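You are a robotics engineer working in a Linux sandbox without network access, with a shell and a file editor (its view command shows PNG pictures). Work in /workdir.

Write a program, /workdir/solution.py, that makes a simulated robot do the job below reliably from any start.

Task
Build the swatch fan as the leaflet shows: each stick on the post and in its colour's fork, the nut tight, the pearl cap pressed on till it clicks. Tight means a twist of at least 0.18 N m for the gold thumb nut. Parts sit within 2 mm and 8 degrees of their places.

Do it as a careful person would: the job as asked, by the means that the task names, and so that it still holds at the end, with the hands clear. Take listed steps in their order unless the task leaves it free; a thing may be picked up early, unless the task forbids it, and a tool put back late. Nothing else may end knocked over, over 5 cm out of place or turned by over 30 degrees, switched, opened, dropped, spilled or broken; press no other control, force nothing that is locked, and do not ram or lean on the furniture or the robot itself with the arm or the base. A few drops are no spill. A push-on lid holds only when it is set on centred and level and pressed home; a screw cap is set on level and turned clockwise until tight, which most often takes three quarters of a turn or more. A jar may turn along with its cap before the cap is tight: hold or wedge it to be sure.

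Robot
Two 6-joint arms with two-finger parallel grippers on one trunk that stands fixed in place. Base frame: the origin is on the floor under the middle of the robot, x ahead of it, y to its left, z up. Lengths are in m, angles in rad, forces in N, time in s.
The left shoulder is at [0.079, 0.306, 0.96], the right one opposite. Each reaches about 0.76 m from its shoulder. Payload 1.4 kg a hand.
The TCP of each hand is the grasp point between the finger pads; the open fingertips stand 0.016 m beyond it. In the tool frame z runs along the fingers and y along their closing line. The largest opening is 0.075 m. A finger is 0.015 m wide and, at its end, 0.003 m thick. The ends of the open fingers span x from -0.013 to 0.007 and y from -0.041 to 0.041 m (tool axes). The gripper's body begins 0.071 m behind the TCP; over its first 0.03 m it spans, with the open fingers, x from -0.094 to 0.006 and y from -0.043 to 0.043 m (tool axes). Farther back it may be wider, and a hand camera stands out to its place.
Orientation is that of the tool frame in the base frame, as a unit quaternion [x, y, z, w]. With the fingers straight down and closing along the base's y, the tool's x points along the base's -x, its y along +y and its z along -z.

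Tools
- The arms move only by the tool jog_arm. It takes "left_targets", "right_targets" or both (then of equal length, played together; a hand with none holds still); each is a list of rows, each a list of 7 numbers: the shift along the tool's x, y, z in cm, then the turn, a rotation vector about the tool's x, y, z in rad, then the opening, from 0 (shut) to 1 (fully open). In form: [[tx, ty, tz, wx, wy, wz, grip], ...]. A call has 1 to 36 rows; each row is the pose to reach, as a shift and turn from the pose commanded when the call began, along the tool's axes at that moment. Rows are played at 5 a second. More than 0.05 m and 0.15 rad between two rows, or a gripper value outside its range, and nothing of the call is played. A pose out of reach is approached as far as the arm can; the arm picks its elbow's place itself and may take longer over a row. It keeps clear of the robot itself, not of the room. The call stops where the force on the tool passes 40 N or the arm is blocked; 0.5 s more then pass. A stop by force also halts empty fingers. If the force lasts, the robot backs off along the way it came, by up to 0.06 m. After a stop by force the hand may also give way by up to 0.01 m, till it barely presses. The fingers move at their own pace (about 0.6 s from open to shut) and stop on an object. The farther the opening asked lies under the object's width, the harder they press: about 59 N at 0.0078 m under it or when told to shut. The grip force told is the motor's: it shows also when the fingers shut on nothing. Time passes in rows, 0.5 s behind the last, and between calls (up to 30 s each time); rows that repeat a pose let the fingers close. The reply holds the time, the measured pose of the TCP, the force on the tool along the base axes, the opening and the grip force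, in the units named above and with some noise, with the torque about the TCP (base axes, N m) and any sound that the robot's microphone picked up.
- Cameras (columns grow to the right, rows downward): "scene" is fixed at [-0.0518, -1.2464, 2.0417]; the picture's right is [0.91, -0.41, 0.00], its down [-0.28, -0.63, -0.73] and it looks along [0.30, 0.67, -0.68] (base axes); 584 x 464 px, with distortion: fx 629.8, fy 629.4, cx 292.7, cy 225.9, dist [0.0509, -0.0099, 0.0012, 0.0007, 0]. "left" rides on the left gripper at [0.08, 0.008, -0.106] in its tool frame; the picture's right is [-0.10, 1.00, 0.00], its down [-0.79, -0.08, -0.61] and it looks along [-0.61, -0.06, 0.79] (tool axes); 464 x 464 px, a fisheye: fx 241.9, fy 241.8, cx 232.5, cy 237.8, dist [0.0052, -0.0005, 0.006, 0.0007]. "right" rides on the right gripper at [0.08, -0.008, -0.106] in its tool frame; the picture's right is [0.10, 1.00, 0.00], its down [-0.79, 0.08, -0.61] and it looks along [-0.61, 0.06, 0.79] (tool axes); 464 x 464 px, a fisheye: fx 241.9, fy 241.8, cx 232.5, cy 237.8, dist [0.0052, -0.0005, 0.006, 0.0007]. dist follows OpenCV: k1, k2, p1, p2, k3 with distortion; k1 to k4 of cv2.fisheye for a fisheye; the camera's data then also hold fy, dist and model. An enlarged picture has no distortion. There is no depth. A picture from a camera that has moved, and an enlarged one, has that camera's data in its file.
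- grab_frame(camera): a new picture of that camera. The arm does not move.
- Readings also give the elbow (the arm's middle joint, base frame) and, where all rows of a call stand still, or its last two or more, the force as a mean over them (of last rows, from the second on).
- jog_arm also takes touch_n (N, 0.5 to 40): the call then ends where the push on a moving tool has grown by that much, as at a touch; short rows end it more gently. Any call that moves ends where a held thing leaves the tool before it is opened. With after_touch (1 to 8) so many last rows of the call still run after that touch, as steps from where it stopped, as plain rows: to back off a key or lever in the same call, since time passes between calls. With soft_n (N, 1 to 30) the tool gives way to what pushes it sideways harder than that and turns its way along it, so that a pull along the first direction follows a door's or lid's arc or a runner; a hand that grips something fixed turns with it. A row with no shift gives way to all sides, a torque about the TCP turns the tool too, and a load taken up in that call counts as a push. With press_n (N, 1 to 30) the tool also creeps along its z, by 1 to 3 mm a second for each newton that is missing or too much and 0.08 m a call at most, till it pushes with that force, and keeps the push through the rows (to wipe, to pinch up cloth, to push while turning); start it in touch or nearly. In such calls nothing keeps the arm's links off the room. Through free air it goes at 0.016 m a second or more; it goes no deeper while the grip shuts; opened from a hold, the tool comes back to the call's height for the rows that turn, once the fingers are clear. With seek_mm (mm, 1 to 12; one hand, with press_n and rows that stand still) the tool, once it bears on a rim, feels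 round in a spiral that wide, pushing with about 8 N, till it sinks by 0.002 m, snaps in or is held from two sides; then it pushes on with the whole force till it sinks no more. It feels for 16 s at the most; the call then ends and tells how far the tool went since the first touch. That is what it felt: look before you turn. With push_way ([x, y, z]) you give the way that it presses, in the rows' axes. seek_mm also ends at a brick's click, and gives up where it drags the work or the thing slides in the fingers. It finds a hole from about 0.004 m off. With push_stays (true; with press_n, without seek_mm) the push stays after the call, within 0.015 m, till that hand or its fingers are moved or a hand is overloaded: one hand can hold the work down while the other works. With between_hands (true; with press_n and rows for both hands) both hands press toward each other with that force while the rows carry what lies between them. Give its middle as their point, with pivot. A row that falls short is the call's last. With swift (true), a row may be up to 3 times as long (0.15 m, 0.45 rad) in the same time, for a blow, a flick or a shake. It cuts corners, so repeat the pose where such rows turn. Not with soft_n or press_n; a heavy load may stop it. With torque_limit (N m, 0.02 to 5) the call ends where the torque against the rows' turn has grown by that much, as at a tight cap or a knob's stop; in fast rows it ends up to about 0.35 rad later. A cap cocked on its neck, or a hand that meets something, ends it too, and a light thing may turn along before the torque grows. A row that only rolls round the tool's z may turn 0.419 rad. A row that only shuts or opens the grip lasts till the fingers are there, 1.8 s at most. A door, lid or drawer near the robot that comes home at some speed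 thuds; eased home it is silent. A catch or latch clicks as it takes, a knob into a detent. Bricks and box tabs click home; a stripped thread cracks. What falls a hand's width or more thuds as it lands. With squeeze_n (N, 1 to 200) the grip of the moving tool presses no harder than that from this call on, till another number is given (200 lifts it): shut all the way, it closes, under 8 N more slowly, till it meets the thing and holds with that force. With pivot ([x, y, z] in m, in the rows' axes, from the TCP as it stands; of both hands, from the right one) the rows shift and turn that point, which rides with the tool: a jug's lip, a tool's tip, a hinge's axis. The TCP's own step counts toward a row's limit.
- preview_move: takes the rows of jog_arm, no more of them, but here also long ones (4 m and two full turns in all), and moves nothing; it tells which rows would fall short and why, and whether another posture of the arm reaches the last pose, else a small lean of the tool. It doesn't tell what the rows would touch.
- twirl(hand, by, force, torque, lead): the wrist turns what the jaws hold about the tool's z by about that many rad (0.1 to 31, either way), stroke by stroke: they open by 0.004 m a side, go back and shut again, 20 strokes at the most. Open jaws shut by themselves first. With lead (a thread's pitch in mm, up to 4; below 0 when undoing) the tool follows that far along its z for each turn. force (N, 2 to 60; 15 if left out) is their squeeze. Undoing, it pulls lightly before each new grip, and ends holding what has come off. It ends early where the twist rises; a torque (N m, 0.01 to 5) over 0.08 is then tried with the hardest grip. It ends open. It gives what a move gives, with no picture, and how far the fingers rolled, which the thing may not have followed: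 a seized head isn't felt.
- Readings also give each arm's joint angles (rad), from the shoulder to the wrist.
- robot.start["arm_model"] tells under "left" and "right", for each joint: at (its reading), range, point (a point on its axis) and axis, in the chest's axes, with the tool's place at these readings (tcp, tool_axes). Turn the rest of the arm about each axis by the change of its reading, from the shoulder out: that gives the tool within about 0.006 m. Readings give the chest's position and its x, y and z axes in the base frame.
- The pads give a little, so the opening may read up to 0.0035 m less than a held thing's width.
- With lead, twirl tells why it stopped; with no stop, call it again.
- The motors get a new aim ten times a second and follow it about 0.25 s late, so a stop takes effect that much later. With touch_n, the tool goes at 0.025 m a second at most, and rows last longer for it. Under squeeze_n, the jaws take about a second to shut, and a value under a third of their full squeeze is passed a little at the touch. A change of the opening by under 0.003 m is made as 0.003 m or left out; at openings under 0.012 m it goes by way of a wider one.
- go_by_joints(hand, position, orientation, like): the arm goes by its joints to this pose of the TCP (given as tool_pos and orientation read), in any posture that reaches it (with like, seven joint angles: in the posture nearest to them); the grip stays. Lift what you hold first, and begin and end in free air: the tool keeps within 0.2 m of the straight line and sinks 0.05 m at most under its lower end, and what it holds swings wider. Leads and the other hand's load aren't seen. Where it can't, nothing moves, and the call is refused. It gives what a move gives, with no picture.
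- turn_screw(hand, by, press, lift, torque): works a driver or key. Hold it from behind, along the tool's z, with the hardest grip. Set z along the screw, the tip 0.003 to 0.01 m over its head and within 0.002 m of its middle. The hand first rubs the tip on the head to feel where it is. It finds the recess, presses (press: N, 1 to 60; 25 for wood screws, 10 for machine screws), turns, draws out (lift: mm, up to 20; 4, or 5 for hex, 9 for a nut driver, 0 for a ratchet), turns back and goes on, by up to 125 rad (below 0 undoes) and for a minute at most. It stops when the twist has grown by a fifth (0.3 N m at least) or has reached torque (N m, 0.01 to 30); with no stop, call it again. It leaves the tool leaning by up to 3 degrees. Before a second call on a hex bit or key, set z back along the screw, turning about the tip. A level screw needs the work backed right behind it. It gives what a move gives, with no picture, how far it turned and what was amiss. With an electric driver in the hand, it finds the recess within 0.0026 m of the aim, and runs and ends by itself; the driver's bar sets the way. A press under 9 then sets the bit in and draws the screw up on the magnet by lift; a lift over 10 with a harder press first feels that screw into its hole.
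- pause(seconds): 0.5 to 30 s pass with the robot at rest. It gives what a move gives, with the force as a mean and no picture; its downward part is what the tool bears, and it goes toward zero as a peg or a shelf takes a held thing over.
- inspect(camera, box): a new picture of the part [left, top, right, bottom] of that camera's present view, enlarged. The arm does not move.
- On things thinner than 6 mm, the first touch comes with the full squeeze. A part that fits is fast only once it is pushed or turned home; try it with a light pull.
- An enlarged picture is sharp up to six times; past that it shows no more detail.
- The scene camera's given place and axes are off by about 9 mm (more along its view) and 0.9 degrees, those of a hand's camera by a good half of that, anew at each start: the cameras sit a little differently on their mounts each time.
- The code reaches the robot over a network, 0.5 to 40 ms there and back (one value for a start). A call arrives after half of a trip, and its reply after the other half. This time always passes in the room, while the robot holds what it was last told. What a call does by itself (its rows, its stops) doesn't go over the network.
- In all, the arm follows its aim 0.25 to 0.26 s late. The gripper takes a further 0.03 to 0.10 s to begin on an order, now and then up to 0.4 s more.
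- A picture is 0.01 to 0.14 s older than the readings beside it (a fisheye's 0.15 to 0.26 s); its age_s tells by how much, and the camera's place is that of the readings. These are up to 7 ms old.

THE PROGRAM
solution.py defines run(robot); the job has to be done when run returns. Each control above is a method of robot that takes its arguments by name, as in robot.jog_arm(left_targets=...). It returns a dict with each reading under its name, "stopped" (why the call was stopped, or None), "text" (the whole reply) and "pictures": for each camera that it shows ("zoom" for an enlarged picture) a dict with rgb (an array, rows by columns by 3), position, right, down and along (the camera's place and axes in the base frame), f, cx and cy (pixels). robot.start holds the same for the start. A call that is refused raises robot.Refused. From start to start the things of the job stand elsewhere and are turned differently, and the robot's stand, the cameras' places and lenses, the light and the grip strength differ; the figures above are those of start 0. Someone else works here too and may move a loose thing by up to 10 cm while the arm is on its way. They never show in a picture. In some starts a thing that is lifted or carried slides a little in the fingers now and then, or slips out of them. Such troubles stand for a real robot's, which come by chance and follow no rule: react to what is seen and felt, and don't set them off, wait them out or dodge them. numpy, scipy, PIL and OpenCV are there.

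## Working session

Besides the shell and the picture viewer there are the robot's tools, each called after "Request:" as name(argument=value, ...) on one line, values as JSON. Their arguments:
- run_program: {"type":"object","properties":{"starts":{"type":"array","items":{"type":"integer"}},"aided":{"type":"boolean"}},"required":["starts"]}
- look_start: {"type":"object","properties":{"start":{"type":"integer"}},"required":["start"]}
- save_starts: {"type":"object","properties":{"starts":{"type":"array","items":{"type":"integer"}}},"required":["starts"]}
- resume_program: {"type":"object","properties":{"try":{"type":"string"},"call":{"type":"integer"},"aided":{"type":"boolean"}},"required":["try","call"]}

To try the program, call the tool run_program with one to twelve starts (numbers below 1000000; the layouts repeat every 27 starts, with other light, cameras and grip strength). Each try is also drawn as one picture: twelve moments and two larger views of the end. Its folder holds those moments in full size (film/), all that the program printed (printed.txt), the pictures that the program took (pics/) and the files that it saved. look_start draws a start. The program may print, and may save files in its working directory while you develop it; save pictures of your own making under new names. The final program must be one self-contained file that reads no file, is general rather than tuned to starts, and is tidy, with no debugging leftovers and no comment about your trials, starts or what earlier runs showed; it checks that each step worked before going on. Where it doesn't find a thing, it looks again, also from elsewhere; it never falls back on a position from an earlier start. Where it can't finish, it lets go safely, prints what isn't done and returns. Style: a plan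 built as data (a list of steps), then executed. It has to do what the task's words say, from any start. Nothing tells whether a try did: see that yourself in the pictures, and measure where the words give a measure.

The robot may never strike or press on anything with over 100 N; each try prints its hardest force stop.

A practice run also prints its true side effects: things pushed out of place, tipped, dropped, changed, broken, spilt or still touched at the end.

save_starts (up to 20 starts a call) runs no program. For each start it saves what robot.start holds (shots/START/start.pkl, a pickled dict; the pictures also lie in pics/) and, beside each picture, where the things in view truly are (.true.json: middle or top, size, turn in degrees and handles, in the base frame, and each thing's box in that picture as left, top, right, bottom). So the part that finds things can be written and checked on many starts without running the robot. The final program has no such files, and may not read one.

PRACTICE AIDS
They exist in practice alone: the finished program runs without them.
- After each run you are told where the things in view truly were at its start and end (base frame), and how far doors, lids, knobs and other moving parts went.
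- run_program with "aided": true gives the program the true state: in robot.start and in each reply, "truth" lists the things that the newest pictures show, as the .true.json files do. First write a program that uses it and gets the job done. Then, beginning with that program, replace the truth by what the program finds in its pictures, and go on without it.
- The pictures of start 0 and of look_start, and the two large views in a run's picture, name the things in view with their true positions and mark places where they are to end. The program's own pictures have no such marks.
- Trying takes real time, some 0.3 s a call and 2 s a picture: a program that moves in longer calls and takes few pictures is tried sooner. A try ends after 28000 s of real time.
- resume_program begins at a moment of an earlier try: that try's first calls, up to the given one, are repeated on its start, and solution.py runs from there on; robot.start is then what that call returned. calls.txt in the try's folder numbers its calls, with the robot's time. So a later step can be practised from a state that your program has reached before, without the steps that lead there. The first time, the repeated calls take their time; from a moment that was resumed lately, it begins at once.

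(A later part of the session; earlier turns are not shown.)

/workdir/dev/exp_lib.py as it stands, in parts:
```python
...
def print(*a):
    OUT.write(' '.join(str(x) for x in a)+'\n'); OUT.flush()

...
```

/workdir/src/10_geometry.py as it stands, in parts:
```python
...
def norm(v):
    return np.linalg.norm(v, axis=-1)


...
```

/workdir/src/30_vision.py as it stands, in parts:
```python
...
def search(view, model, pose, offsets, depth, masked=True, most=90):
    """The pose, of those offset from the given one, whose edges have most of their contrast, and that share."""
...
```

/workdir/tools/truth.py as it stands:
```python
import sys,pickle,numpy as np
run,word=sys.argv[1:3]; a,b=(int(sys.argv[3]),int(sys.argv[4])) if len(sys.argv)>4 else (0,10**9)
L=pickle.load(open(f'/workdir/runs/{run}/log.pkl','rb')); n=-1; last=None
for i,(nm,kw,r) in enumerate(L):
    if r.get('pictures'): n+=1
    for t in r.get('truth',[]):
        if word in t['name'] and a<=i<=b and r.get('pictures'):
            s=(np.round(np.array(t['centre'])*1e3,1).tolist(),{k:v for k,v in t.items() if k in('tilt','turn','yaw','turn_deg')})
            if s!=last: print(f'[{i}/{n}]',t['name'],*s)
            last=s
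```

View /workdir/m.png

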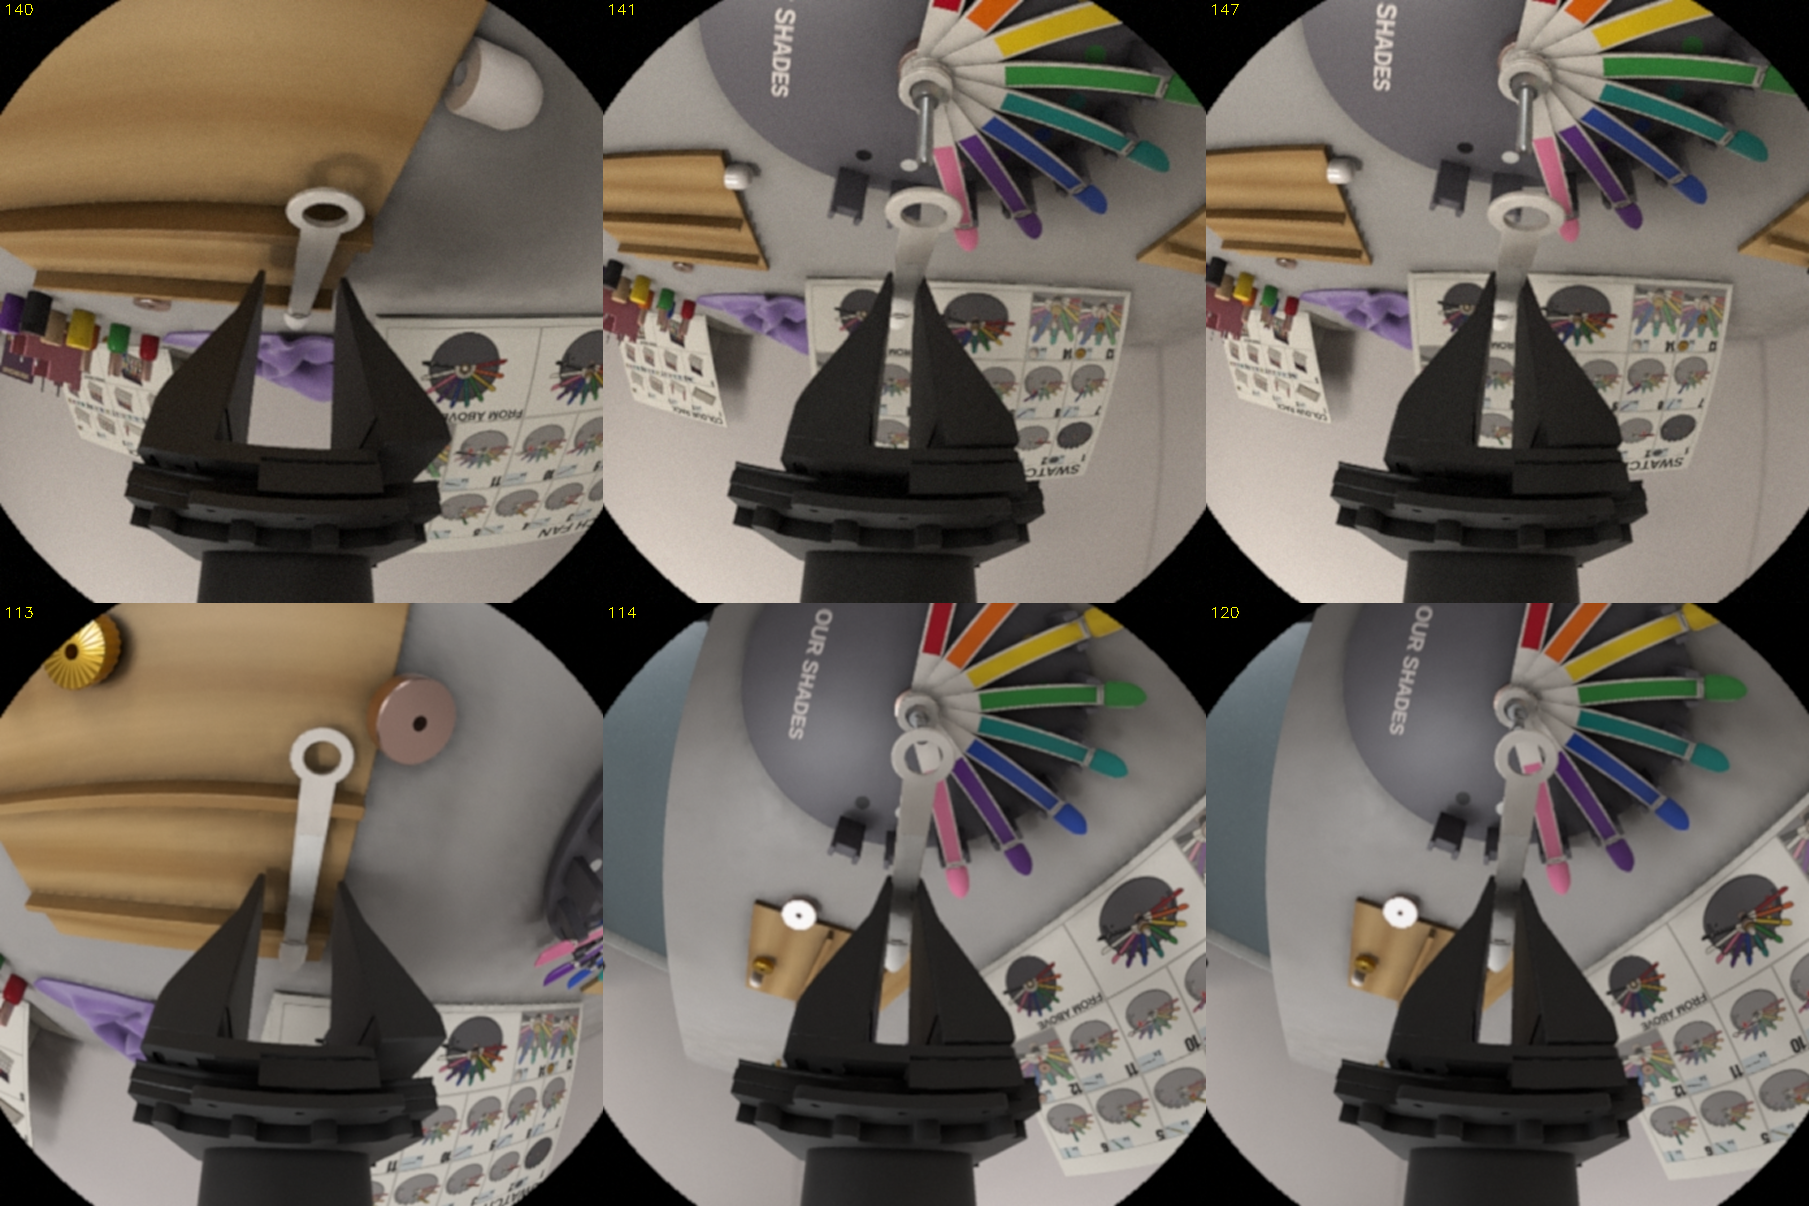

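```bash
cd /workdir; cat > dev/q2.py <<'E'
import re,pickle,sys,glob,numpy as np
np.set_printoptions(precision=1,suppress=True,linewidth=200)
NAMES = ["red", "orange", "yellow", "green", "teal", "blue", "purple", "pink", "white", "black"]
allr=[]
for d in sorted(glob.glob(f'/workdir/runs/{sys.argv[1]}_*')):
    L=pickle.load(open(d+'/log.pkl','rb')); rows={}
    for l in open(d+'/out.txt'):
        m=re.match(r'\[(\d+)/\d+\] hover (\d) (\w+) (\d+)',l)
        if m: n=int(m[2]); side=m[3]; pitch=int(m[4])
        m=re.match(r'\[(\d+)/\d+\]   stage (\S+) ring \[(.*?)\] fork \[(.*?)\]',l)
        if m and float(m[2])<30:
            T={t['name']:t for t in L[int(m[1])][2]['truth']}
            if NAMES[n]+' swatch stick' not in T: continue
            s=T[NAMES[n]+' swatch stick']; st=T['swatch fan stand']
            ring=np.array(m[3].split(),float); fork=np.array(m[4].split(),float); H=max(float(m[2]),0)
            a=np.radians(st['yaw']+189-22*n); u=np.array([np.cos(a),np.sin(a)]); v=np.array([-u[1],u[0]])
            dxy=(np.array(s['centre'])-st['centre'])[:2]*1e3
            mid=ring+(fork-ring)*57/91
            rows.setdefault((n,side,pitch),[]).append([dxy@u-57-mid[0],dxy@v-mid[1],s['centre'][2]*1e3-764-2*n-H-mid[2]])
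    print(d[-7:],' '.join(f'{k[0]}{k[1][0]}{k[2]}:{np.mean(v,0)}' for k,v in rows.items()))
    allr+=[(k[0],k[2],*np.mean(v,0)) for k,v in rows.items()]
A=np.array(allr)
for n in range(10): print(n,A[A[:,0]==n,2:].mean(0),A[A[:,0]==n,2:].std(0))
for p in np.unique(A[:,1]): print('pitch',p,(A[:,1]==p).sum(),A[A[:,1]==p,2:].mean(0),A[A[:,1]==p,2:].std(0))
E
python3 dev/q2.py 024
```

```text
start28 0l12:[-0.4 -0.8  0.6] 1r16:[-0.2 -0.1  0.5] 2l16:[-0.8 -0.4  1.5] 3r12:[0.1 0.1 1.2] 4l20:[-1.2  0.2  1. ] 5r16:[-1.2 -0.2  1.9] 6l16:[-1.2 -0.4  0.7] 7r12:[-0.8 -0.4  1.6] 8r16:[-1.3 -0.1 -0.5] 9l16:[-1.1 -0.3  1.3]
start30 0l12:[-0.9  0.4  1.2] 1r32:[-1.7  0.1  1.4] 2l20:[-1.3  0.3  2.2] 3r36:[-2.2  0.1  1.5] 4l20:[-1.1  0.1  2. ] 5r32:[-1.1  0.6  1.2] 6l16:[-0.8  0.5  1.7] 7r32:[-0.9  1.2  1.5]
start32 0l12:[-0.1 -0.6  0.8] 1r28:[-0.8 -0.   1.4] 2l28:[-1.4  0.1  1.3] 3r28:[-1.   0.4  1.5] 4l28:[-1.2  0.6  1.8] 5r28:[-1.2  0.7  1.3] 6l28:[-1.2  0.6  0.9] 7r28:[-1.7  0.8  1.5] 8r28:[-1.8  0.5  1.2] 9l24:[-1.2  0.6  1.3]
start35 0l12:[-0.6 -0.3  0.5]
start37 0l12:[-1.3 -0.9  2. ] 1r32:[-2.1 -0.6  2.1] 2l12:[-0.9 -0.4  2.5] 3l32:[-0.6 -0.2  0.6] 4l12:[-0.5 -0.8  1.1]
start38 0l12:[-0.2 -0.3  0.8] 1r12:[-0.3  0.4  1.5] 2l12:[-0.3 -0.   0.9] 3r12:[-0.3  0.5  1.1] 4l12:[-0.9  0.4  1.1] 5r16:[-1.4  0.6  2. ] 6l12:[-1.2  0.3  1.5] 7r12:[-0.9  0.5  1.3] 8r12:[-1.   0.6 -0.8] 9l12:[-1.2  0.4  0.9]
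start39 0l12:[-0.8 -0.1  1.5] 1r20:[-0.6  0.   0.5] 2l12:[-1.5 -0.2  1.6] 3r12:[ 0.2 -0.1 -0.3] 4l12:[-1.5 -0.8  1.4] 5r24:[-1.1 -0.5  1.2] 6l12:[-1.  -0.5  1.5] 7r20:[-0.7 -0.4  1.4] 8r12:[-0.6 -0.6 -2.7] 9l12:[-0.6 -0.6  1.2]
start40 0l12:[-1.2 -0.5  0.9] 1r20:[-0.8 -0.6  1.7] 2l12:[-0.7 -0.9  0.9] 3r16:[-0.5 -0.5  1. ] 4l12:[-0.3 -1.   0.4] 5r20:[-0.6  0.1  1.2] 6l12:[ 0.  -0.2  0.5] 7r12:[-0.5  0.4  1.2] 8r12:[-0.9  0.5 -0.9]
start41 0l12:[-1.2  0.1  1.1] 1r16:[-0.9  0.1  1.4] 2l12:[-0.5 -0.   0.9] 3r16:[-0.6  0.4  1.5] 4l16:[-1.   0.4  1. ] 5r16:[-0.8  0.4  1.2] 6l16:[-1.5 -0.2  1.5] 7r12:[-1.1 -0.4  1.3] 8r12:[-0.5 -0.3  1.4] 9l16:[-1.1 -0.5  0.5]
start43 0l12:[-1.   0.   1.1] 1r16:[-0.7  0.5  1.1] 2l12:[-0.4 -0.7  1.2] 3r12:[-0.1  0.3  0.9] 4l16:[-0.8 -0.3  1.2] 5r12:[-0.3  0.5  0.6] 6l12:[-0.7  0.3  1.2] 7r12:[-1.   0.5  1. ]
start47 0l12:[-0.4 -0.4  1. ] 1r12:[-0.2 -0.2 -0.7] 2l20:[-0.5 -0.1  1. ] 3r16:[-1.   0.  -0.8] 4l24:[-0.9 -0.5  1.2] 5r12:[-0.3  0.   1.3] 6l24:[-1.2  0.1  1.3] 7r12:[-0.2  0.2  0.3] 8r24:[-1.   0.1  0. ] 9l24:[-0.1  0.3  1.3]
start48 0l20:[-0.8 -0.8  1.4] 1r12:[-0.4 -0.7  1.3] 2l24:[-1.1 -0.7  2.2] 3r12:[-0.1 -0.5  1. ] 4l24:[-0.8  0.   1.8] 5r12:[-0.8  0.2  1.1] 6l24:[-2.1  0.2  2.2] 7r12:[-1.1  0.   1.4] 8r12:[-0.6 -0.1  2.1] 9l24:[-2.4  0.1  3.3]
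0 [-0.7 -0.4  1.1] [0.4 0.4 0.4]
1 [-0.8 -0.1  1.1] [0.6 0.4 0.7]
2 [-0.9 -0.3  1.5] [0.4 0.4 0.6]
3 [-0.6  0.   0.8] [0.6 0.3 0.7]
4 [-0.9 -0.2  1.3] [0.3 0.5 0.4]
5 [-0.9  0.2  1.3] [0.4 0.4 0.4]
6 [-1.1  0.1  1.3] [0.5 0.4 0.5]
7 [-0.9  0.2  1.2] [0.4 0.5 0.4]
8 [-1.   0.1 -0. ] [0.4 0.4 1.5]
9 [-1.1 -0.   1.4] [0.7 0.4 0.8]
pitch 12.0 50 [-0.6 -0.1  0.9] [0.4 0.5 0.8]
pitch 16.0 18 [-0.9 -0.   1. ] [0.3 0.4 0.7]
pitch 20.0 9 [-0.8 -0.1  1.4] [0.3 0.4 0.5]
pitch 24.0 10 [-1.2 -0.   1.6] [0.6 0.4 0.8]
pitch 28.0 8 [-1.3  0.5  1.4] [0.3 0.3 0.2]
pitch 32.0 5 [-1.3  0.2  1.3] [0.5 0.6 0.5]
pitch 36.0 1 [-2.2  0.1  1.5] [0. 0. 0.]
```

```bash
cd /workdir; echo 35; grep -A16 "DONE lay the red" runs/024_start35/out.txt | cut -c1-200; echo 37; grep -A16 "DONE lay the green" runs/024_start37/out.txt | cut -c1-200; echo 39; grep -A12 "DONE lay the yellow" runs/024_start39/out.txt | cut -c1-200;  grep -A32 "DONE look over" runs/024_start39/out.txt | cut -c1-200; python3 tools/truth.py 024_start39 'stand'
```

```text
35
[93/35] DONE lay the red stick
[96/36] hover 1 left 20 0.85 [-0.72  1.48 -1.77  0.02 -0.45  0.06] z 0.7602
[101/38] hover 1 left 20 0.86 [-1.05  0.89 -1.82 -0.03 -0.44 -0.68] z 0.7602
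[106/40] hover 1 left 20 0.83 [-0.86  1.02 -1.91  0.04 -0.53 -0.69] z 0.7601
[111/42] hover 1 left 20 0.86 [-2.67  1.06 -2.71 -0.   -0.22 -0.88] z 0.7593
[116/44] hover 1 left 20 0.85 [-1.05  1.65 -1.86 -0.04 -0.51 -0.76] z 0.7601
[119/45] TROUBLE the orange stick could not be picked up
[125/47] hover 1 left 20 0.83 [-0.55 -0.54 -2.06  0.07 -0.48 -0.91] z 0.7599
[130/49] hover 1 left 20 0.87 [-1.14  0.59 -2.01 -0.01 -0.47  0.33] z 0.76
[135/51] hover 1 left 20 0.83 [-1.46  1.48 -1.61  0.04 -0.32 -0.59] z 0.7604
[140/53] hover 1 left 20 0.85 [-0.78  1.45 -2.01 -0.   -0.58  0.15] z 0.76
[145/55] hover 1 left 20 0.86 [-1.08  0.91 -2.1  -0.04 -0.53  0.05] z 0.7599
[148/56] TROUBLE the orange stick could not be picked up
[152/58] hover 1 left 20 0.83 [-0.71  0.03 -1.99 -0.01 -0.52  0.56] z 0.76
[157/60] hover 1 left 20 0.85 [-0.84  1.14 -1.86 -0.03 -0.55 -0.91] z 0.7601
[162/62] hover 1 left 20 0.86 [-0.42  0.63 -1.48  0.05 -0.54  0.08] z 0.7605
[167/64] hover 1 left 20 0.83 [-1.12  0.93 -1.8   0.02 -0.47 -0.69] z 0.7602
37
[193/77] DONE lay the green stick
[196/78] hover 4 left 12 0.84 [-0.08 -0.12 -1.95  0.08 -0.53  1.26] z 0.76
[198/79]   at grip 0.79 [ 0.82 -1.7   1.24] z 0.7596
[203/80]     see 0.78 68 0.86 134 hand [-0.03 -1.55 -0.03  0.02  0.07  0.12] stand [-0.02  0.07 -0.1   0.1   0.13  0.05]
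[205/81]     see 0.76 66 0.88 163 hand [-0.12  0.07  0.59  0.09  0.35 -0.06] stand [-0.64 -0.09  0.43 -0.02  0.03  0.  ]
[205/81]   stage 50 ring [-0.37  0.04 -0.95] fork [-0.38 -0.47 -0.83] F [-0.1, 0.0, 0.6]
[207/82]     see 0.7 53 0.91 175 hand [ 0.1  -0.04 -0.23  0.16 -0.08  0.11] stand [ 0.39 -0.35 -0.18  0.12 -0.08  0.08]
[207/82]   stage 17 ring [-0.2   0.4  -0.46] fork [-0.2   0.52 -0.98] F [-0.2, -0.8, 0.4]
[209/83]     see 0.81 49 0.87 178 hand [ 0.13  0.17  0.34  0.15  0.3  -0.14] stand [ 0.09  0.13 -0.33 -0.04 -0.04 -0.1 ]
[209/83]   stage 7.5 ring [ 0.41 -0.05  1.  ] fork [ 0.41 -0.17  1.29] F [1.0, -0.9, -0.1]
[211/84]     see 0.69 40 0.86 183 hand [-0.1  -0.07 -0.16  0.    0.03  0.05] stand [ 0.36 -0.17  0.41  0.03  0.03 -0.01]
[211/84]   stage -1.5 ring [1.03 0.4  0.  ] fork [ 1.03  0.06 -0.11] F [2.1, -0.4, 1.3]
[214/85] laid 4 0.38 0.89 [-0.93 -0.1  -0.27 -0.93  0.44  0.71] t 343.6
[214/85] TROUBLE the teal stick is not seen on the stand
[223/88] hover 4 left 12 0.54 [-2.42  1.14  4.46  0.02  0.21  1.3 ] z 0.7723
[228/90] hover 4 left 12 0.39 [-5.98  3.73  2.87 -0.07 -0.07  0.36] z 0.7649
[233/92] hover 4 left 12 0.47 [-2.48 -0.46  3.42 -0.01 -0.3   2.23] z 0.771
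39
[149/57] DONE lay the yellow stick
[153/58] hover 3 right 12 0.86 [ 4.86  4.91 -2.32 -0.1  -0.08 -1.48] z 0.7597
[155/59]   at grip 0.78 [ 0.36 -1.21  0.48] z 0.7595
[160/60]     see 0.66 54 0.87 177 hand [ 0.09 -0.71 -0.06 -3.54  0.06 -0.76] stand [ 4.53  0.33 -1.41 -0.23  0.15  0.12]
[160/60] TROUBLE the green stick is not seen in the hand
[176/64] hover 3 right 12 0.86 [-0.34  1.92 -2.21 -0.16 -0.06  0.15] z 0.7598
[178/65]   at grip 0.79 [-0.29 -0.09  0.2 ] z 0.7598
[183/66]     see 0.67 57 0.88 185 hand [-0.8  -0.96  0.32 -0.11  0.64  0.49] stand [ 1.26 -0.74 -0.22  0.06  0.27  0.32]
[185/67]     see 0.74 62 0.91 195 hand [ 0.53 -0.1  -0.62 -0.07  0.32  0.22] stand [-0.15  0.22 -0.06 -0.01 -0.03 -0.06]
[185/67]   stage 52 ring [-0.27 -0.34 -0.  ] fork [-0.27  0.42  0.11] F [-0.1, 0.5, -0.8]
[187/68]     see 0.86 67 0.91 200 hand [-0.07 -0.03 -0.55 -0.11  0.33 -0.06] stand [ 0.3  -0.8   0.22  0.11 -0.03 -0.01]
[187/68]   stage 19 ring [-0.17  0.18  1.44] fork [-0.17  0.38  1.45] F [0.6, 0.6, -0.5]
[189/69]     see 0.72 49 0.93 197 hand [-0.19  0.03 -0.2  -0.18  0.39 -0.2 ] stand [ 0.4  -0.08 -0.33  0.12 -0.01  0.03]
[506/185] DONE look over the table
[509/187]   spot hub cover [ 408. -116.  750.] 0.8154 0.6807 True
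[513/189]   measured hub cover [ 409.6  -113.89  754.92] tilt [1, 1] [np.float64(0.89), np.float64(0.92)]
[513/189]   grip right yaw 0 pitch 0 cost 0.5937 footing [0.28] headroom 0.05342
[515/190]   at part 0.9614 [ -2.77  -1.15 -32.59] depth -2.284
[517/191]   at part 0.9913 [1.24 1.21 1.16] depth -2.119
[519/192]   at part 0.9698 [2.49 0.76 1.68] depth -2.08
[521/193]   at part 0.9786 [-0.01  0.49  0.22] depth -2.362
[522/193]   width 0.0305
[524/194]     held 0.9758 [-1.21  0.31 15.29] [-0.04  0.01 -1.  ] was [-0.02  0.   13.28]
[527/195]     held 0.9649 [-1.77  0.61 15.51] [-0.03  0.01 -1.  ] was [ 0.09  0.17 13.33]
[528/196]     stand 0.66 [377.63  53.66 740.05] -62.51
[530/197]     stand 0.7 [378.01  53.77 740.38] -62.54
[531/198]     held 0.9384 [-1.76  0.3  15.39] [-0.02 -0.   -1.  ] was [-0.18  0.44 13.14]
[532/198]   touch [ 0.46  4.42 77.53]
[534/199]     stand 0.69 [378.07  53.47 740.43] -62.52
[535/200]     held 0.9628 [-1.93  0.41 15.72] [-0.02 -0.   -1.  ] was [-1.27  0.24 14.65]
[536/200]   feel 0 0 [0. 0. 0.] [ 0.35  0.48 69.01] [-0.7, 0.2, 0.1]
[537/201] TROUBLE the stand is not where it was
[551/204]     stand 0.71 [380.05  53.02 741.37] -62.6
[552/205]   on post hub cover 0.1851 height 51.72 [ 0.08  0.79 52.05] 0.1721
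[555/207]   spot hub cover [ 410. -116.  750.] 0.8306 0.842 True
[559/209]   measured hub cover [ 409.77 -113.65  755.42] tilt [1, 1] [np.float64(0.88), np.float64(0.9)]
[559/209]   grip right yaw 0 pitch 0 cost 0.58 footing [0.28] headroom 0.05392
[561/210]   not seen 0.05659
[566/212]   measured hub cover [ 422.47 -116.34  751.18] tilt [57, 53] [np.float64(0.12), np.float64(0.19)]
[569/214]   spot hub cover [ 394. -196.  750.] 0.8646 0.815 True
[573/216]   measured hub cover [ 394.73 -194.47  755.87] tilt [0, 0] [np.float64(0.86), np.float64(0.92)]
[573/216]   grip right yaw 56 pitch 0 cost 0.4499 footing [0.23] headroom 0.07937
[575/217]   at part 0.931 [ -4.55  -0.7  -33.01] depth -1.939
[577/218]   at part 0.9613 [-1.49 -0.14 -0.66] depth -2.307
[579/219]   at part 0.9651 [-1.32 -0.36  0.17] depth -2.229
[580/219]   width 0.03
[0/0] swatch fan stand [449.0, 112.0, 778.0] {'yaw': 84.0, 'tilt': 0}
[60/21] swatch fan stand [386.0, 62.0, 778.0] {'yaw': -171.0, 'tilt': 0}
[270/93] swatch fan stand [382.0, 66.0, 778.0] {'yaw': -60.0, 'tilt': 0}
```

```bash
cd /workdir; cat > tools/mp.py <<'E'
import sys,pickle,numpy as np,cv2
# mp.py COLS SIZE RUN:n RUN:n ...  (RUN like 024_35)
cols=int(sys.argv[1]); size=int(sys.argv[2]); ims=[]; C={}
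for a in sys.argv[3:]:
    run,ns=a.split(':'); r,s=run.split('_')
    if run not in C: C[run]=[e for e in pickle.load(open(f'/workdir/runs/{r}_start{s}/log.pkl','rb')) if e[2].get('pictures')]
    for n in ns.split(','):
        im=list(C[run][int(n)][2]['pictures'].values())[0]['rgb']; im=cv2.resize(im,(size,size),interpolation=cv2.INTER_CUBIC if size>len(im) else cv2.INTER_AREA)
        cv2.putText(im,f'{s}:{n}',(3,14),0,.5,(255,255,0)); ims.append(im)
while len(ims)%cols: ims.append(0*ims[0])
cv2.imwrite('/workdir/m.png',np.vstack([np.hstack(ims[i:i+cols]) for i in range(0,len(ims),cols)])[:,:,::-1])
E
python3 tools/mp.py 3 520 024_35:36,37 024_37:85 024_39:60,196,201
```

```text
(no output)
```

View /workdir/m.png

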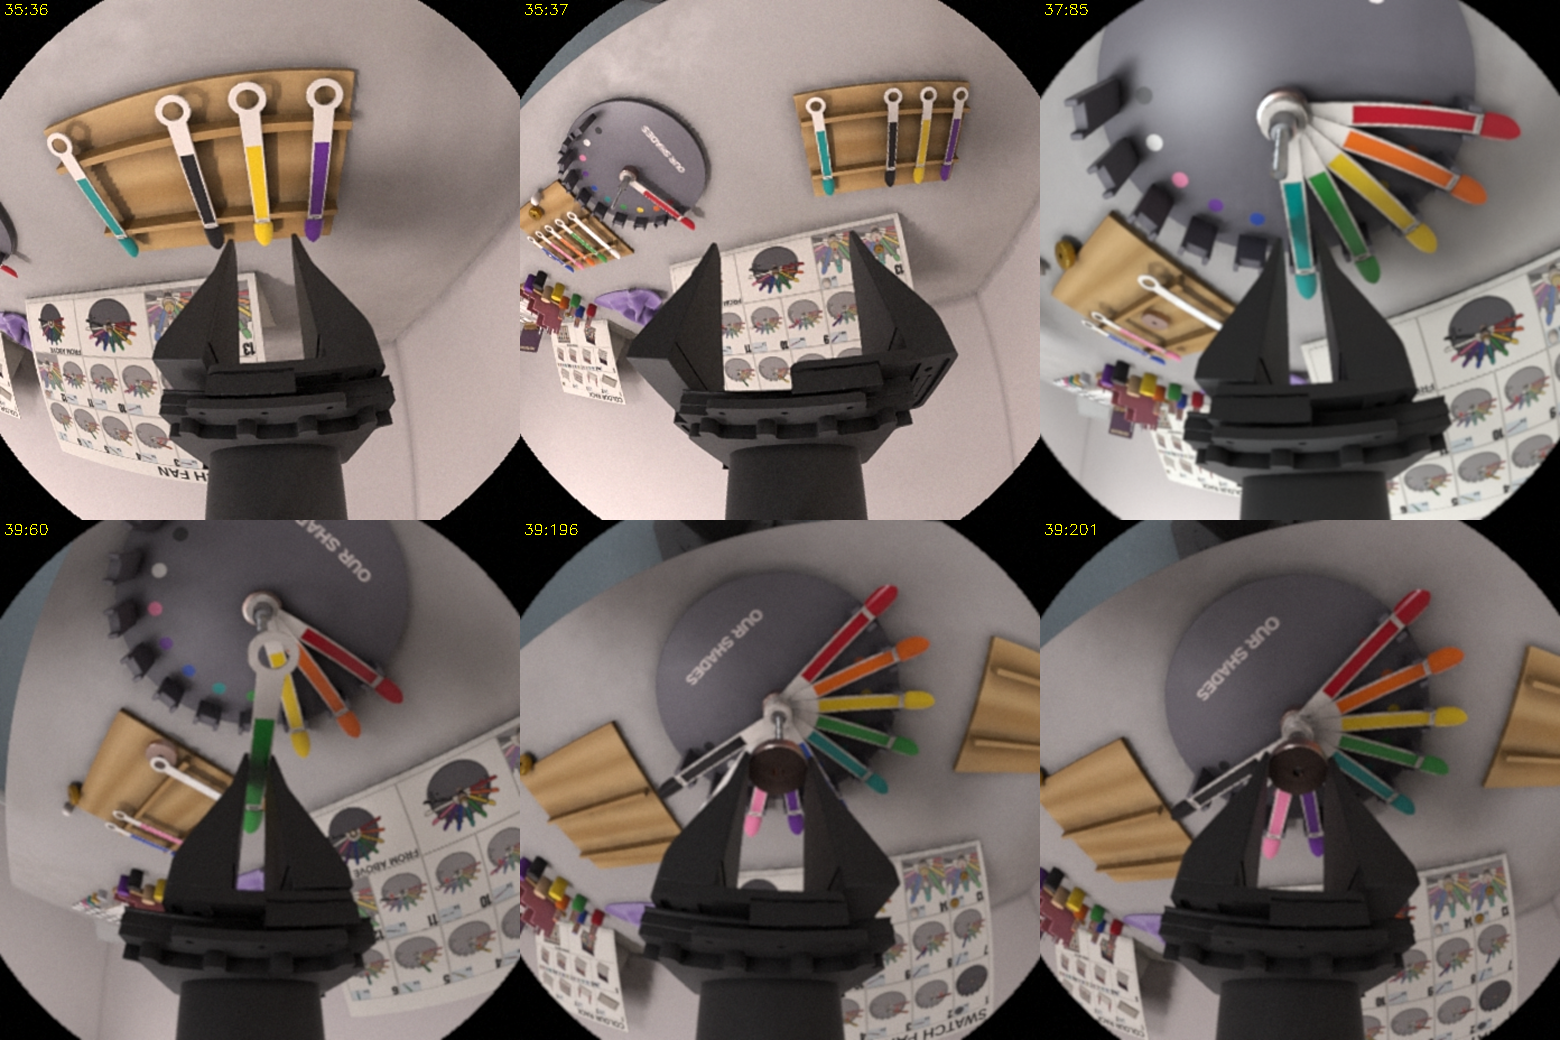

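```bash
cd /workdir; for s in 32 47; do echo $s; grep -B9 -A6 "TROUBLE the right arm was" runs/024_start$s/out.txt | cut -c1-190; done; echo; grep -B6 -A3 "TROUBLE the right arm does" runs/024_start32/out.txt | cut -c1-190;  echo 38; grep -B14 -A1 "TROUBLE the pearl" runs/024_start38/out.txt | cut -c1-190; echo 41;  grep -A24 "DONE tighten" runs/024_start41/out.txt | cut -c1-190; python3 tools/truth.py 024_start41 'pearl cap'
```

```text
32
[430/146]   at part 0.979 [-3.47 -1.27 -2.05] depth -0.997
[432/147]   at part 0.9613 [-3.14 -1.05 -2.8 ] depth -0.871
[434/148]   at part 0.9797 [-2.35 -0.84 -2.1 ] depth -0.7956
[439/150]   measured hub cover [ 498.41 -158.7   749.65] tilt [19, 20] [np.float64(0.95), np.float64(0.85)]
[439/150]   grip right yaw 276 pitch 0 cost 1.657 footing [0.44] headroom 0.06515
[441/151]   at part 0.9343 [ -0.29  -1.72 -34.63] depth -1.71
[443/152]   at part 0.8379 [0.82 1.14 0.49] depth -1.803
[444/152]   width 0.0308
[445/152]    >> jog_arm stopped in row 5 (right hand): the held thing left the tool; the commanded pose is now the measured one stopped in row 5 (right hand): the held thing left the tool; t
[446/152] TROUBLE the right arm was stopped: stopped in row 5 (right hand): the held thing left the tool; the commanded pose is now the measured one
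[451/153] TROUBLE the right arm does not reach there
[457/155]     stand 0.86 [449.52   4.93 739.94] -31.9
[458/156]   on post hub cover 0.1363 height 62.06 [-0.55 -0.78 62.44] 0.02963
[461/158]   spot hub cover [ 499. -160.  750.] 0.6241 0.8596 True
[465/160]   measured hub cover [ 495.21 -157.54  749.52] tilt [19, 19] [np.float64(0.9), np.float64(0.83)]
[465/160]   grip right yaw 76 pitch 0 cost 0.8418 footing [0.33] headroom 0.04802
47
[475/165] DONE put on the hub cover
[478/167]   spot thumb nut [ 491.  -328.   752.5] 0.9691 0.9283 True
[482/169]   measured thumb nut [ 489.86 -327.4   753.6 ] tilt [2, 1] [np.float64(0.85), np.float64(0.96)]
[482/169]   grip right yaw -70 pitch 0 cost 0.7151 footing [0.32] headroom 0.0761
[484/170]   at part 0.8972 [ -1.19   0.57 -34.2 ] depth -0.4952
[486/171]   at part 0.9346 [-2.51  1.65 -2.2 ] depth -0.9088
[488/172]   at part 0.9489 [-0.01  0.09  0.53] depth -0.8014
[489/172]   width 0.0248
[490/172]    >> jog_arm stopped in row 5 (right hand): the held thing left the tool; the commanded pose is now the measured one stopped in row 5 (right hand): the held thing left the tool; t
[491/172] TROUBLE the right arm was stopped: stopped in row 5 (right hand): the held thing left the tool; the commanded pose is now the measured one
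[498/174]     stand 0.92 [399.62 -33.95 740.92] -75.89
[499/175]   on post thumb nut 0.3049 height 43.11 [-1.18 -0.88 45.12] 0.254
[502/177]   spot thumb nut [ 493.  -326.   752.5] 0.979 0.9443 True
[506/179]   measured thumb nut [ 488.5  -328.34  753.55] tilt [2, 1] [np.float64(0.9), np.float64(0.9)]
[506/179]   grip right yaw -63 pitch 0 cost 0.7444 footing [0.33] headroom 0.07605
[508/180]   at part 0.8934 [ -0.39  -0.15 -35.52] depth -0.7499

[439/150]   grip right yaw 276 pitch 0 cost 1.657 footing [0.44] headroom 0.06515
[441/151]   at part 0.9343 [ -0.29  -1.72 -34.63] depth -1.71
[443/152]   at part 0.8379 [0.82 1.14 0.49] depth -1.803
[444/152]   width 0.0308
[445/152]    >> jog_arm stopped in row 5 (right hand): the held thing left the tool; the commanded pose is now the measured one stopped in row 5 (right hand): the held thing left the tool; t
[446/152] TROUBLE the right arm was stopped: stopped in row 5 (right hand): the held thing left the tool; the commanded pose is now the measured one
[451/153] TROUBLE the right arm does not reach there
[457/155]     stand 0.86 [449.52   4.93 739.94] -31.9
[458/156]   on post hub cover 0.1363 height 62.06 [-0.55 -0.78 62.44] 0.02963
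[461/158]   spot hub cover [ 499. -160.  750.] 0.6241 0.8596 True
38
[622/208]     held 0.8824 [ 5.52 -0.32  8.04] [ 0.87 -0.13 -0.48] was [ 1.22  0.   10.07]
[622/208]   stand up at [ 400.91 -428.59  755.93] pitch -30 tilt 31.95 cost 0.6703 headroom 0.03042
[632/210]   measured pearl cap [ 399.36 -417.17  749.6 ] tilt [1, 1] [np.float64(0.98), np.float64(0.94)]
[632/210]   grip right yaw -112 pitch 0 cost 0.7655 footing [0.34] headroom 0.0866
[634/211]   at part 1 [  0.88  -0.48 -32.84] depth -0.8648
[636/212]   at part 0.9167 [ 1.33  2.38 -0.68] depth -0.8616
[638/213]   at part 0.9167 [ 1.07  2.32 -0.26] depth -1.029
[640/214]   at part 0.9583 [1.64 0.63 0.67] depth -0.8328
[641/214]   width 0.0155
[643/215]     held 0.7328 [1.74 0.46 8.45] [ 0.1   0.02 -0.99] was [1.21 0.   9.33]
[646/216]     held 0.6348 [5.61 2.63 7.07] [ 0.27  0.22 -0.94] was [1.16 0.52 9.25]
[647/217]     stand 0.78 [380.13  14.69 740.47] -68.27
[649/218]     stand 0.83 [381.12  14.71 740.49] -68.5
[650/219]     held 0.651 [8.12 1.87 6.57] [ 0.26  0.22 -0.94] was [5.61 2.63 7.07]
[650/219] TROUBLE the pearl cap has turned in the fingers
[660/221]     stand 0.83 [380.23  14.95 740.32] -68.41
41
[527/163] DONE tighten the thumb nut
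[530/165]   spot pearl cap [ 616. -322.  755.] 0.8548 0.7276 True
[534/167]   measured pearl cap [ 616.82 -323.08  747.14] tilt [90, 90] [np.float64(0.91), np.float64(0.93)]
[534/167]   grip right yaw 31 pitch 25 cost 3.289 footing [0.46] headroom 0.05593
[536/168]   at part 0.9195 [ -1.98   2.85 -34.53] depth -1.001
[538/169]   at part 0.7768 [-0.19  0.57  0.74] depth -0.941
[539/169]   width 0.0154
[541/170]     held 0.9747 [ 1.69  0.39 12.24] [-0.9  -0.03  0.44] was [1.57 0.   9.98]
[541/170]   stand up at [ 392.59 -418.33  760.23] pitch 45 tilt 70.87 cost 1.5 headroom 0.01316
[551/172]   measured pearl cap [ 401.25 -427.97  747.88] tilt [91, 90] [np.float64(0.96), np.float64(1.0)]
[551/172]   grip right yaw -31 pitch 0 cost 1.593 footing [0.23] headroom 0.08888
[553/173]   at part 0.978 [ -3.17   0.52 -33.58] depth 0.9364
[555/174]   at part 0.8263 [ 0.18 -0.72 -0.3 ] depth 0.8362
[556/174]   width 0.0154
[558/175]     held 0.9529 [ 0.7   0.43 10.85] [-1.   -0.01 -0.02] was [-0.53  0.   10.3 ]
[558/175]   stand up at [ 390.92 -417.96  760.14] pitch 45 tilt 43.83 cost 0.9104 headroom 0.01307
[568/177]   measured pearl cap [ 387.49 -414.65  753.57] tilt [6, 16] [np.float64(0.93), np.float64(0.15)]
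[572/179]   measured pearl cap [ 386.56 -416.42  750.26] tilt [1, 1] [np.float64(1.0), np.float64(0.99)]
[572/179]   grip right yaw -84 pitch 0 cost 0.08198 footing [0.11] headroom 0.08726
[574/180]   at part 1 [ -3.22   0.8  -32.8 ] depth -0.6802
[576/181]   at part 0.9201 [-1.12  1.15 -0.05] depth -0.8061
[578/182]   at part 0.8958 [-0.34 -0.43  0.06] depth -0.6916
[579/182]   width 0.0157
[581/183]     held 0.6477 [1.9  0.15 7.28] [ 0.18  0.06 -0.98] was [-0.38  0.    9.95]
[581/183]   stand up at [ 399.49 -421.    759.44] pitch -10 tilt 3.366 cost -0.1189 headroom 0.07304
[0/0] pearl cap [626.0, -316.0, 748.0] {'yaw': 131.0, 'tilt': 90}
[541/170] pearl cap [623.0, -318.0, 767.0] {'yaw': 118.0, 'tilt': 91}
[549/171] pearl cap [410.0, -422.0, 748.0] {'yaw': 70.0, 'tilt': 90}
[558/175] pearl cap [408.0, -420.0, 770.0] {'yaw': 61.0, 'tilt': 89}
[566/176] pearl cap [396.0, -411.0, 749.0] {'yaw': 136.0, 'tilt': 0}
[581/183] pearl cap [395.0, -410.0, 770.0] {'yaw': 136.0, 'tilt': 0}
[589/184] pearl cap [412.0, -417.0, 749.0] {'yaw': -159.0, 'tilt': 0}
[598/188] pearl cap [412.0, -417.0, 770.0] {'yaw': -159.0, 'tilt': 0}
[606/189] pearl cap [413.0, -417.0, 749.0] {'yaw': -159.0, 'tilt': 0}
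[623/198] pearl cap [412.0, -417.0, 769.0] {'yaw': -159.0, 'tilt': 0}
[632/199] pearl cap [414.0, -416.0, 749.0] {'yaw': -158.0, 'tilt': 0}
[650/208] pearl cap [413.0, -416.0, 771.0] {'yaw': -158.0, 'tilt': 0}
[658/209] pearl cap [414.0, -417.0, 749.0] {'yaw': -158.0, 'tilt': 0}
[670/216] pearl cap [508.0, -396.0, 749.0] {'yaw': -162.0, 'tilt': 0}
[689/225] pearl cap [508.0, -396.0, 769.0] {'yaw': -162.0, 'tilt': 0}
```

```bash
cd /workdir; cat > dev/q3.py <<'E'
import re,pickle,sys,glob,numpy as np
# things that jumped between two sightings while no hand was near them
for d in sorted(glob.glob(f'/workdir/runs/{sys.argv[1]}_*')):
    L=pickle.load(open(d+'/log.pkl','rb')); last={}; near={}; n=-1; out=[]
    for i,(nm,kw,r) in enumerate(L):
        if r.get('pictures'): n+=1
        for s in('left','right'):
            if s+'_tool_pos' in r:
                for k,(c,_) in last.items():
                    if np.linalg.norm(np.array(r[s+'_tool_pos'])-c)<0.045 and r[s+'_gripper_width']<0.033: near[k]=True
        if r.get('pictures'):
            for t in r.get('truth',[]):
                c=np.array(t['centre']); k=t['name']
                if k in last and np.linalg.norm(c-last[k][0])>0.006 and not near.get(k) and c[2]<0.763 and last[k][0][2]<0.763 or (k in last and 'stand' in k and not near.get(k) and np.linalg.norm(c-last[k][0])>0.006): out.append(f'{k} [{last[k][1]}-{i}/{n}] {np.round((c-last[k][0])*1e3)}')
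                last[k]=(c,i); near[k]=False
    print(d[-7:],out)
E
python3 dev/q3.py 024; grep -h "    see" runs/024_*/out.txt | awk '{print $3}' | sort -n | awk '{a[NR]=$1} END{print NR,a[int(NR*.01)],a[int(NR*.05)],a[int(NR*.1)],a[int(NR*.25)],a[int(NR*.5)]}'; python3 - <<'E'
import re,glob,numpy as np
for f in sorted(glob.glob('/workdir/runs/024_*/out.txt')):
    for l in open(f):
        m=re.search(r'hover (\d)',l)
        if m: n=m[1]
        m=re.search(r'see (\S+) (\d+) .*hand \[(.*?)\]',l)
        if m:
            v=np.array(m[3].split(),float)
            if n!='8' and (np.linalg.norm(v[:3])>2.5 or abs(v[4])>2 or abs(v[5])>2): print(f[-15:-8],n,l[:110].strip())
E
```

```text
start28 ['hub cover [396-404/146] [-190.   -6.  -18.]']
start30 []
start32 []
start35 ['swatch fan stand [58-60/21] [ 51. -14.   0.]']
start37 []
start38 []
start39 ['hub cover [559-561/210] [-13. -80.   0.]']
start40 []
start41 []
start43 []
start47 []
start48 []
822 0.55 0.7 0.76 0.82 0.87
start37 0 [81/30]     see 0.66 43 0.95 158 hand [ 1.81 -0.07  1.48  0.04  2.75 -0.11] stand [ 0.32 -0.03 -0.45 -0.05  0.
start37 0 [85/32]     see 0.69 40 0.95 156 hand [ 2.91 -1.12 -0.28  0.02  2.16  0.48] stand [ 0.29  0.49 -0.68 -0.02  0.
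start37 0 [87/33]     see 0.91 62 0.96 153 hand [-2.99  1.05  5.62  2.21  2.35 -0.5 ] stand [-0.39 -0.26  0.5   0.01 -0.
start39 3 [191/70]     see 0.68 48 0.96 196 hand [-2.97 -0.24  5.03 -6.77  2.22  0.14] stand [-0.19  0.01 -0.18  0.03 -0
start39 3 [193/71]     see 0.66 44 0.93 193 hand [ 1.8   0.06 -2.02  0.03 -0.29 -0.13] stand [ 0.06  0.64  0.38  0.01  0
start39 3 [195/72]     see 0.61 43 0.96 200 hand [-1.86 -0.05  2.2  -4.78  0.36  0.01] stand [-0.23 -0.71 -0.21  0.03 -0
start40 2 [188/77]     see 0.85 71 0.95 201 hand [-0.2  -2.96 -0.35  0.05 -0.2   2.39] stand [-0.77  1.65 -0.32  0.01 -0
start47 3 [203/65]     see 0.78 68 0.96 185 hand [-1.41  0.42 -2.5  -0.22 -1.34 -0.27] stand [ 2.99 -2.09 -1.73 -0.16 -0
```

```bash
cd /workdir; grep -E "held|TROUBLE" runs/024_start41/out.txt | tail -12 | cut -c1-150; python3 tools/mp.py 4 400 024_38:214,215,216,219 024_41:182,183,198,208 024_32:152 024_47:172 024_28:146 024_37:33; python3 tools/truth.py 024_start28 'hub cover'; python3 tools/truth.py 024_start37 'red swatch'; python3 tools/truth.py 024_start39 'green swatch' 180 200
```

```text
[424/155]     held 0.9599 [ 0.52  0.17 12.65] [ 0.01  0.   -1.  ] was [ 0.85  0.29 12.74]
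[541/170]     held 0.9747 [ 1.69  0.39 12.24] [-0.9  -0.03  0.44] was [1.57 0.   9.98]
[558/175]     held 0.9529 [ 0.7   0.43 10.85] [-1.   -0.01 -0.02] was [-0.53  0.   10.3 ]
[581/183]     held 0.6477 [1.9  0.15 7.28] [ 0.18  0.06 -0.98] was [-0.38  0.    9.95]
[598/188]     held 0.2594 [ 6.76 -1.55 11.42] [ 0.33 -0.11 -0.94] was [-0.07  0.   10.04]
[598/188] TROUBLE the pearl cap is not seen in the hand
[623/198]     held 0.2323 [ 7.83 -1.49 11.48] [ 0.29 -0.14 -0.95] was [ 0.32  0.   10.29]
[623/198] TROUBLE the pearl cap is not seen in the hand
[650/208]     held 0.1415 [ 5.63 -0.69 11.65] [ 0.11 -0.01 -0.99] was [1.28 0.   9.47]
[650/208] TROUBLE the pearl cap is not seen in the hand
[689/225]     held 0.2877 [ 6.25  1.84 12.87] [ 0.35  0.01 -0.93] was [0.34 0.   9.61]
[689/225] TROUBLE the pearl cap is not seen in the hand
[0/0] hub cover [620.0, -193.0, 744.0] {'yaw': 75.0, 'tilt': 0}
[396/145] hub cover [617.0, -193.0, 762.0] {'yaw': 75.0, 'tilt': 0}
[404/146] hub cover [427.0, -199.0, 744.0] {'yaw': 41.0, 'tilt': 0}
[417/152] hub cover [424.0, -200.0, 765.0] {'yaw': 41.0, 'tilt': 1}
[420/153] hub cover [401.0, 0.0, 836.0] {'yaw': -8.0, 'tilt': 1}
[423/155] hub cover [397.0, 3.0, 824.0] {'yaw': -9.0, 'tilt': 0}
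[427/157] hub cover [398.0, 1.0, 825.0] {'yaw': -8.0, 'tilt': 1}
[430/159] hub cover [399.0, 0.0, 812.0] {'yaw': -8.0, 'tilt': 1}
[435/160] hub cover [399.0, 0.0, 788.0] {'yaw': -8.0, 'tilt': 0}
[474/178] hub cover [399.0, 1.0, 788.0] {'yaw': -8.0, 'tilt': 0}
[552/183] hub cover [398.0, -1.0, 788.0] {'yaw': -9.0, 'tilt': 0}
[0/0] red swatch stick [478.0, 369.0, 762.0] {'yaw': -106.0, 'tilt': 0}
[67/23] red swatch stick [408.0, 148.0, 834.0] {'yaw': -27.0, 'tilt': 1}
[69/24] red swatch stick [406.0, 145.0, 823.0] {'yaw': -28.0, 'tilt': 1}
[71/25] red swatch stick [407.0, 145.0, 791.0] {'yaw': -28.0, 'tilt': 1}
[73/26] red swatch stick [407.0, 146.0, 790.0] {'yaw': -28.0, 'tilt': 1}
[75/27] red swatch stick [409.0, 145.0, 785.0] {'yaw': -28.0, 'tilt': 1}
[77/28] red swatch stick [406.0, 147.0, 788.0] {'yaw': -28.0, 'tilt': 1}
[79/29] red swatch stick [409.0, 145.0, 785.0] {'yaw': -28.0, 'tilt': 1}
[81/30] red swatch stick [409.0, 145.0, 781.0] {'yaw': -28.0, 'tilt': 6}
[83/31] red swatch stick [408.0, 144.0, 784.0] {'yaw': -28.0, 'tilt': 3}
[85/32] red swatch stick [408.0, 144.0, 781.0] {'yaw': -28.0, 'tilt': 6}
[87/33] red swatch stick [407.0, 142.0, 784.0] {'yaw': -28.0, 'tilt': 3}
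[89/34] red swatch stick [404.0, 146.0, 786.0] {'yaw': -28.0, 'tilt': 2}
[91/35] red swatch stick [405.0, 147.0, 788.0] {'yaw': -28.0, 'tilt': 2}
[93/36] red swatch stick [406.0, 146.0, 789.0] {'yaw': -28.0, 'tilt': 1}
[95/37] red swatch stick [406.0, 146.0, 781.0] {'yaw': -28.0, 'tilt': 1}
[97/38] red swatch stick [406.0, 146.0, 771.0] {'yaw': -28.0, 'tilt': 1}
[99/39] red swatch stick [407.0, 147.0, 765.0] {'yaw': -28.0, 'tilt': 1}
[102/40] red swatch stick [407.0, 147.0, 764.0] {'yaw': -28.0, 'tilt': 0}
[183/66] green swatch stick [424.0, 20.0, 835.0] {'yaw': -138.0, 'tilt': 1}
[185/67] green swatch stick [423.0, 20.0, 822.0] {'yaw': -138.0, 'tilt': 1}
[187/68] green swatch stick [424.0, 20.0, 790.0] {'yaw': -138.0, 'tilt': 1}
[189/69] green swatch stick [424.0, 20.0, 781.0] {'yaw': -138.0, 'tilt': 1}
[191/70] green swatch stick [424.0, 20.0, 771.0] {'yaw': -138.0, 'tilt': 1}
[193/71] green swatch stick [424.0, 20.0, 776.0] {'yaw': -138.0, 'tilt': 1}
[195/72] green swatch stick [424.0, 20.0, 771.0] {'yaw': -138.0, 'tilt': 1}
```

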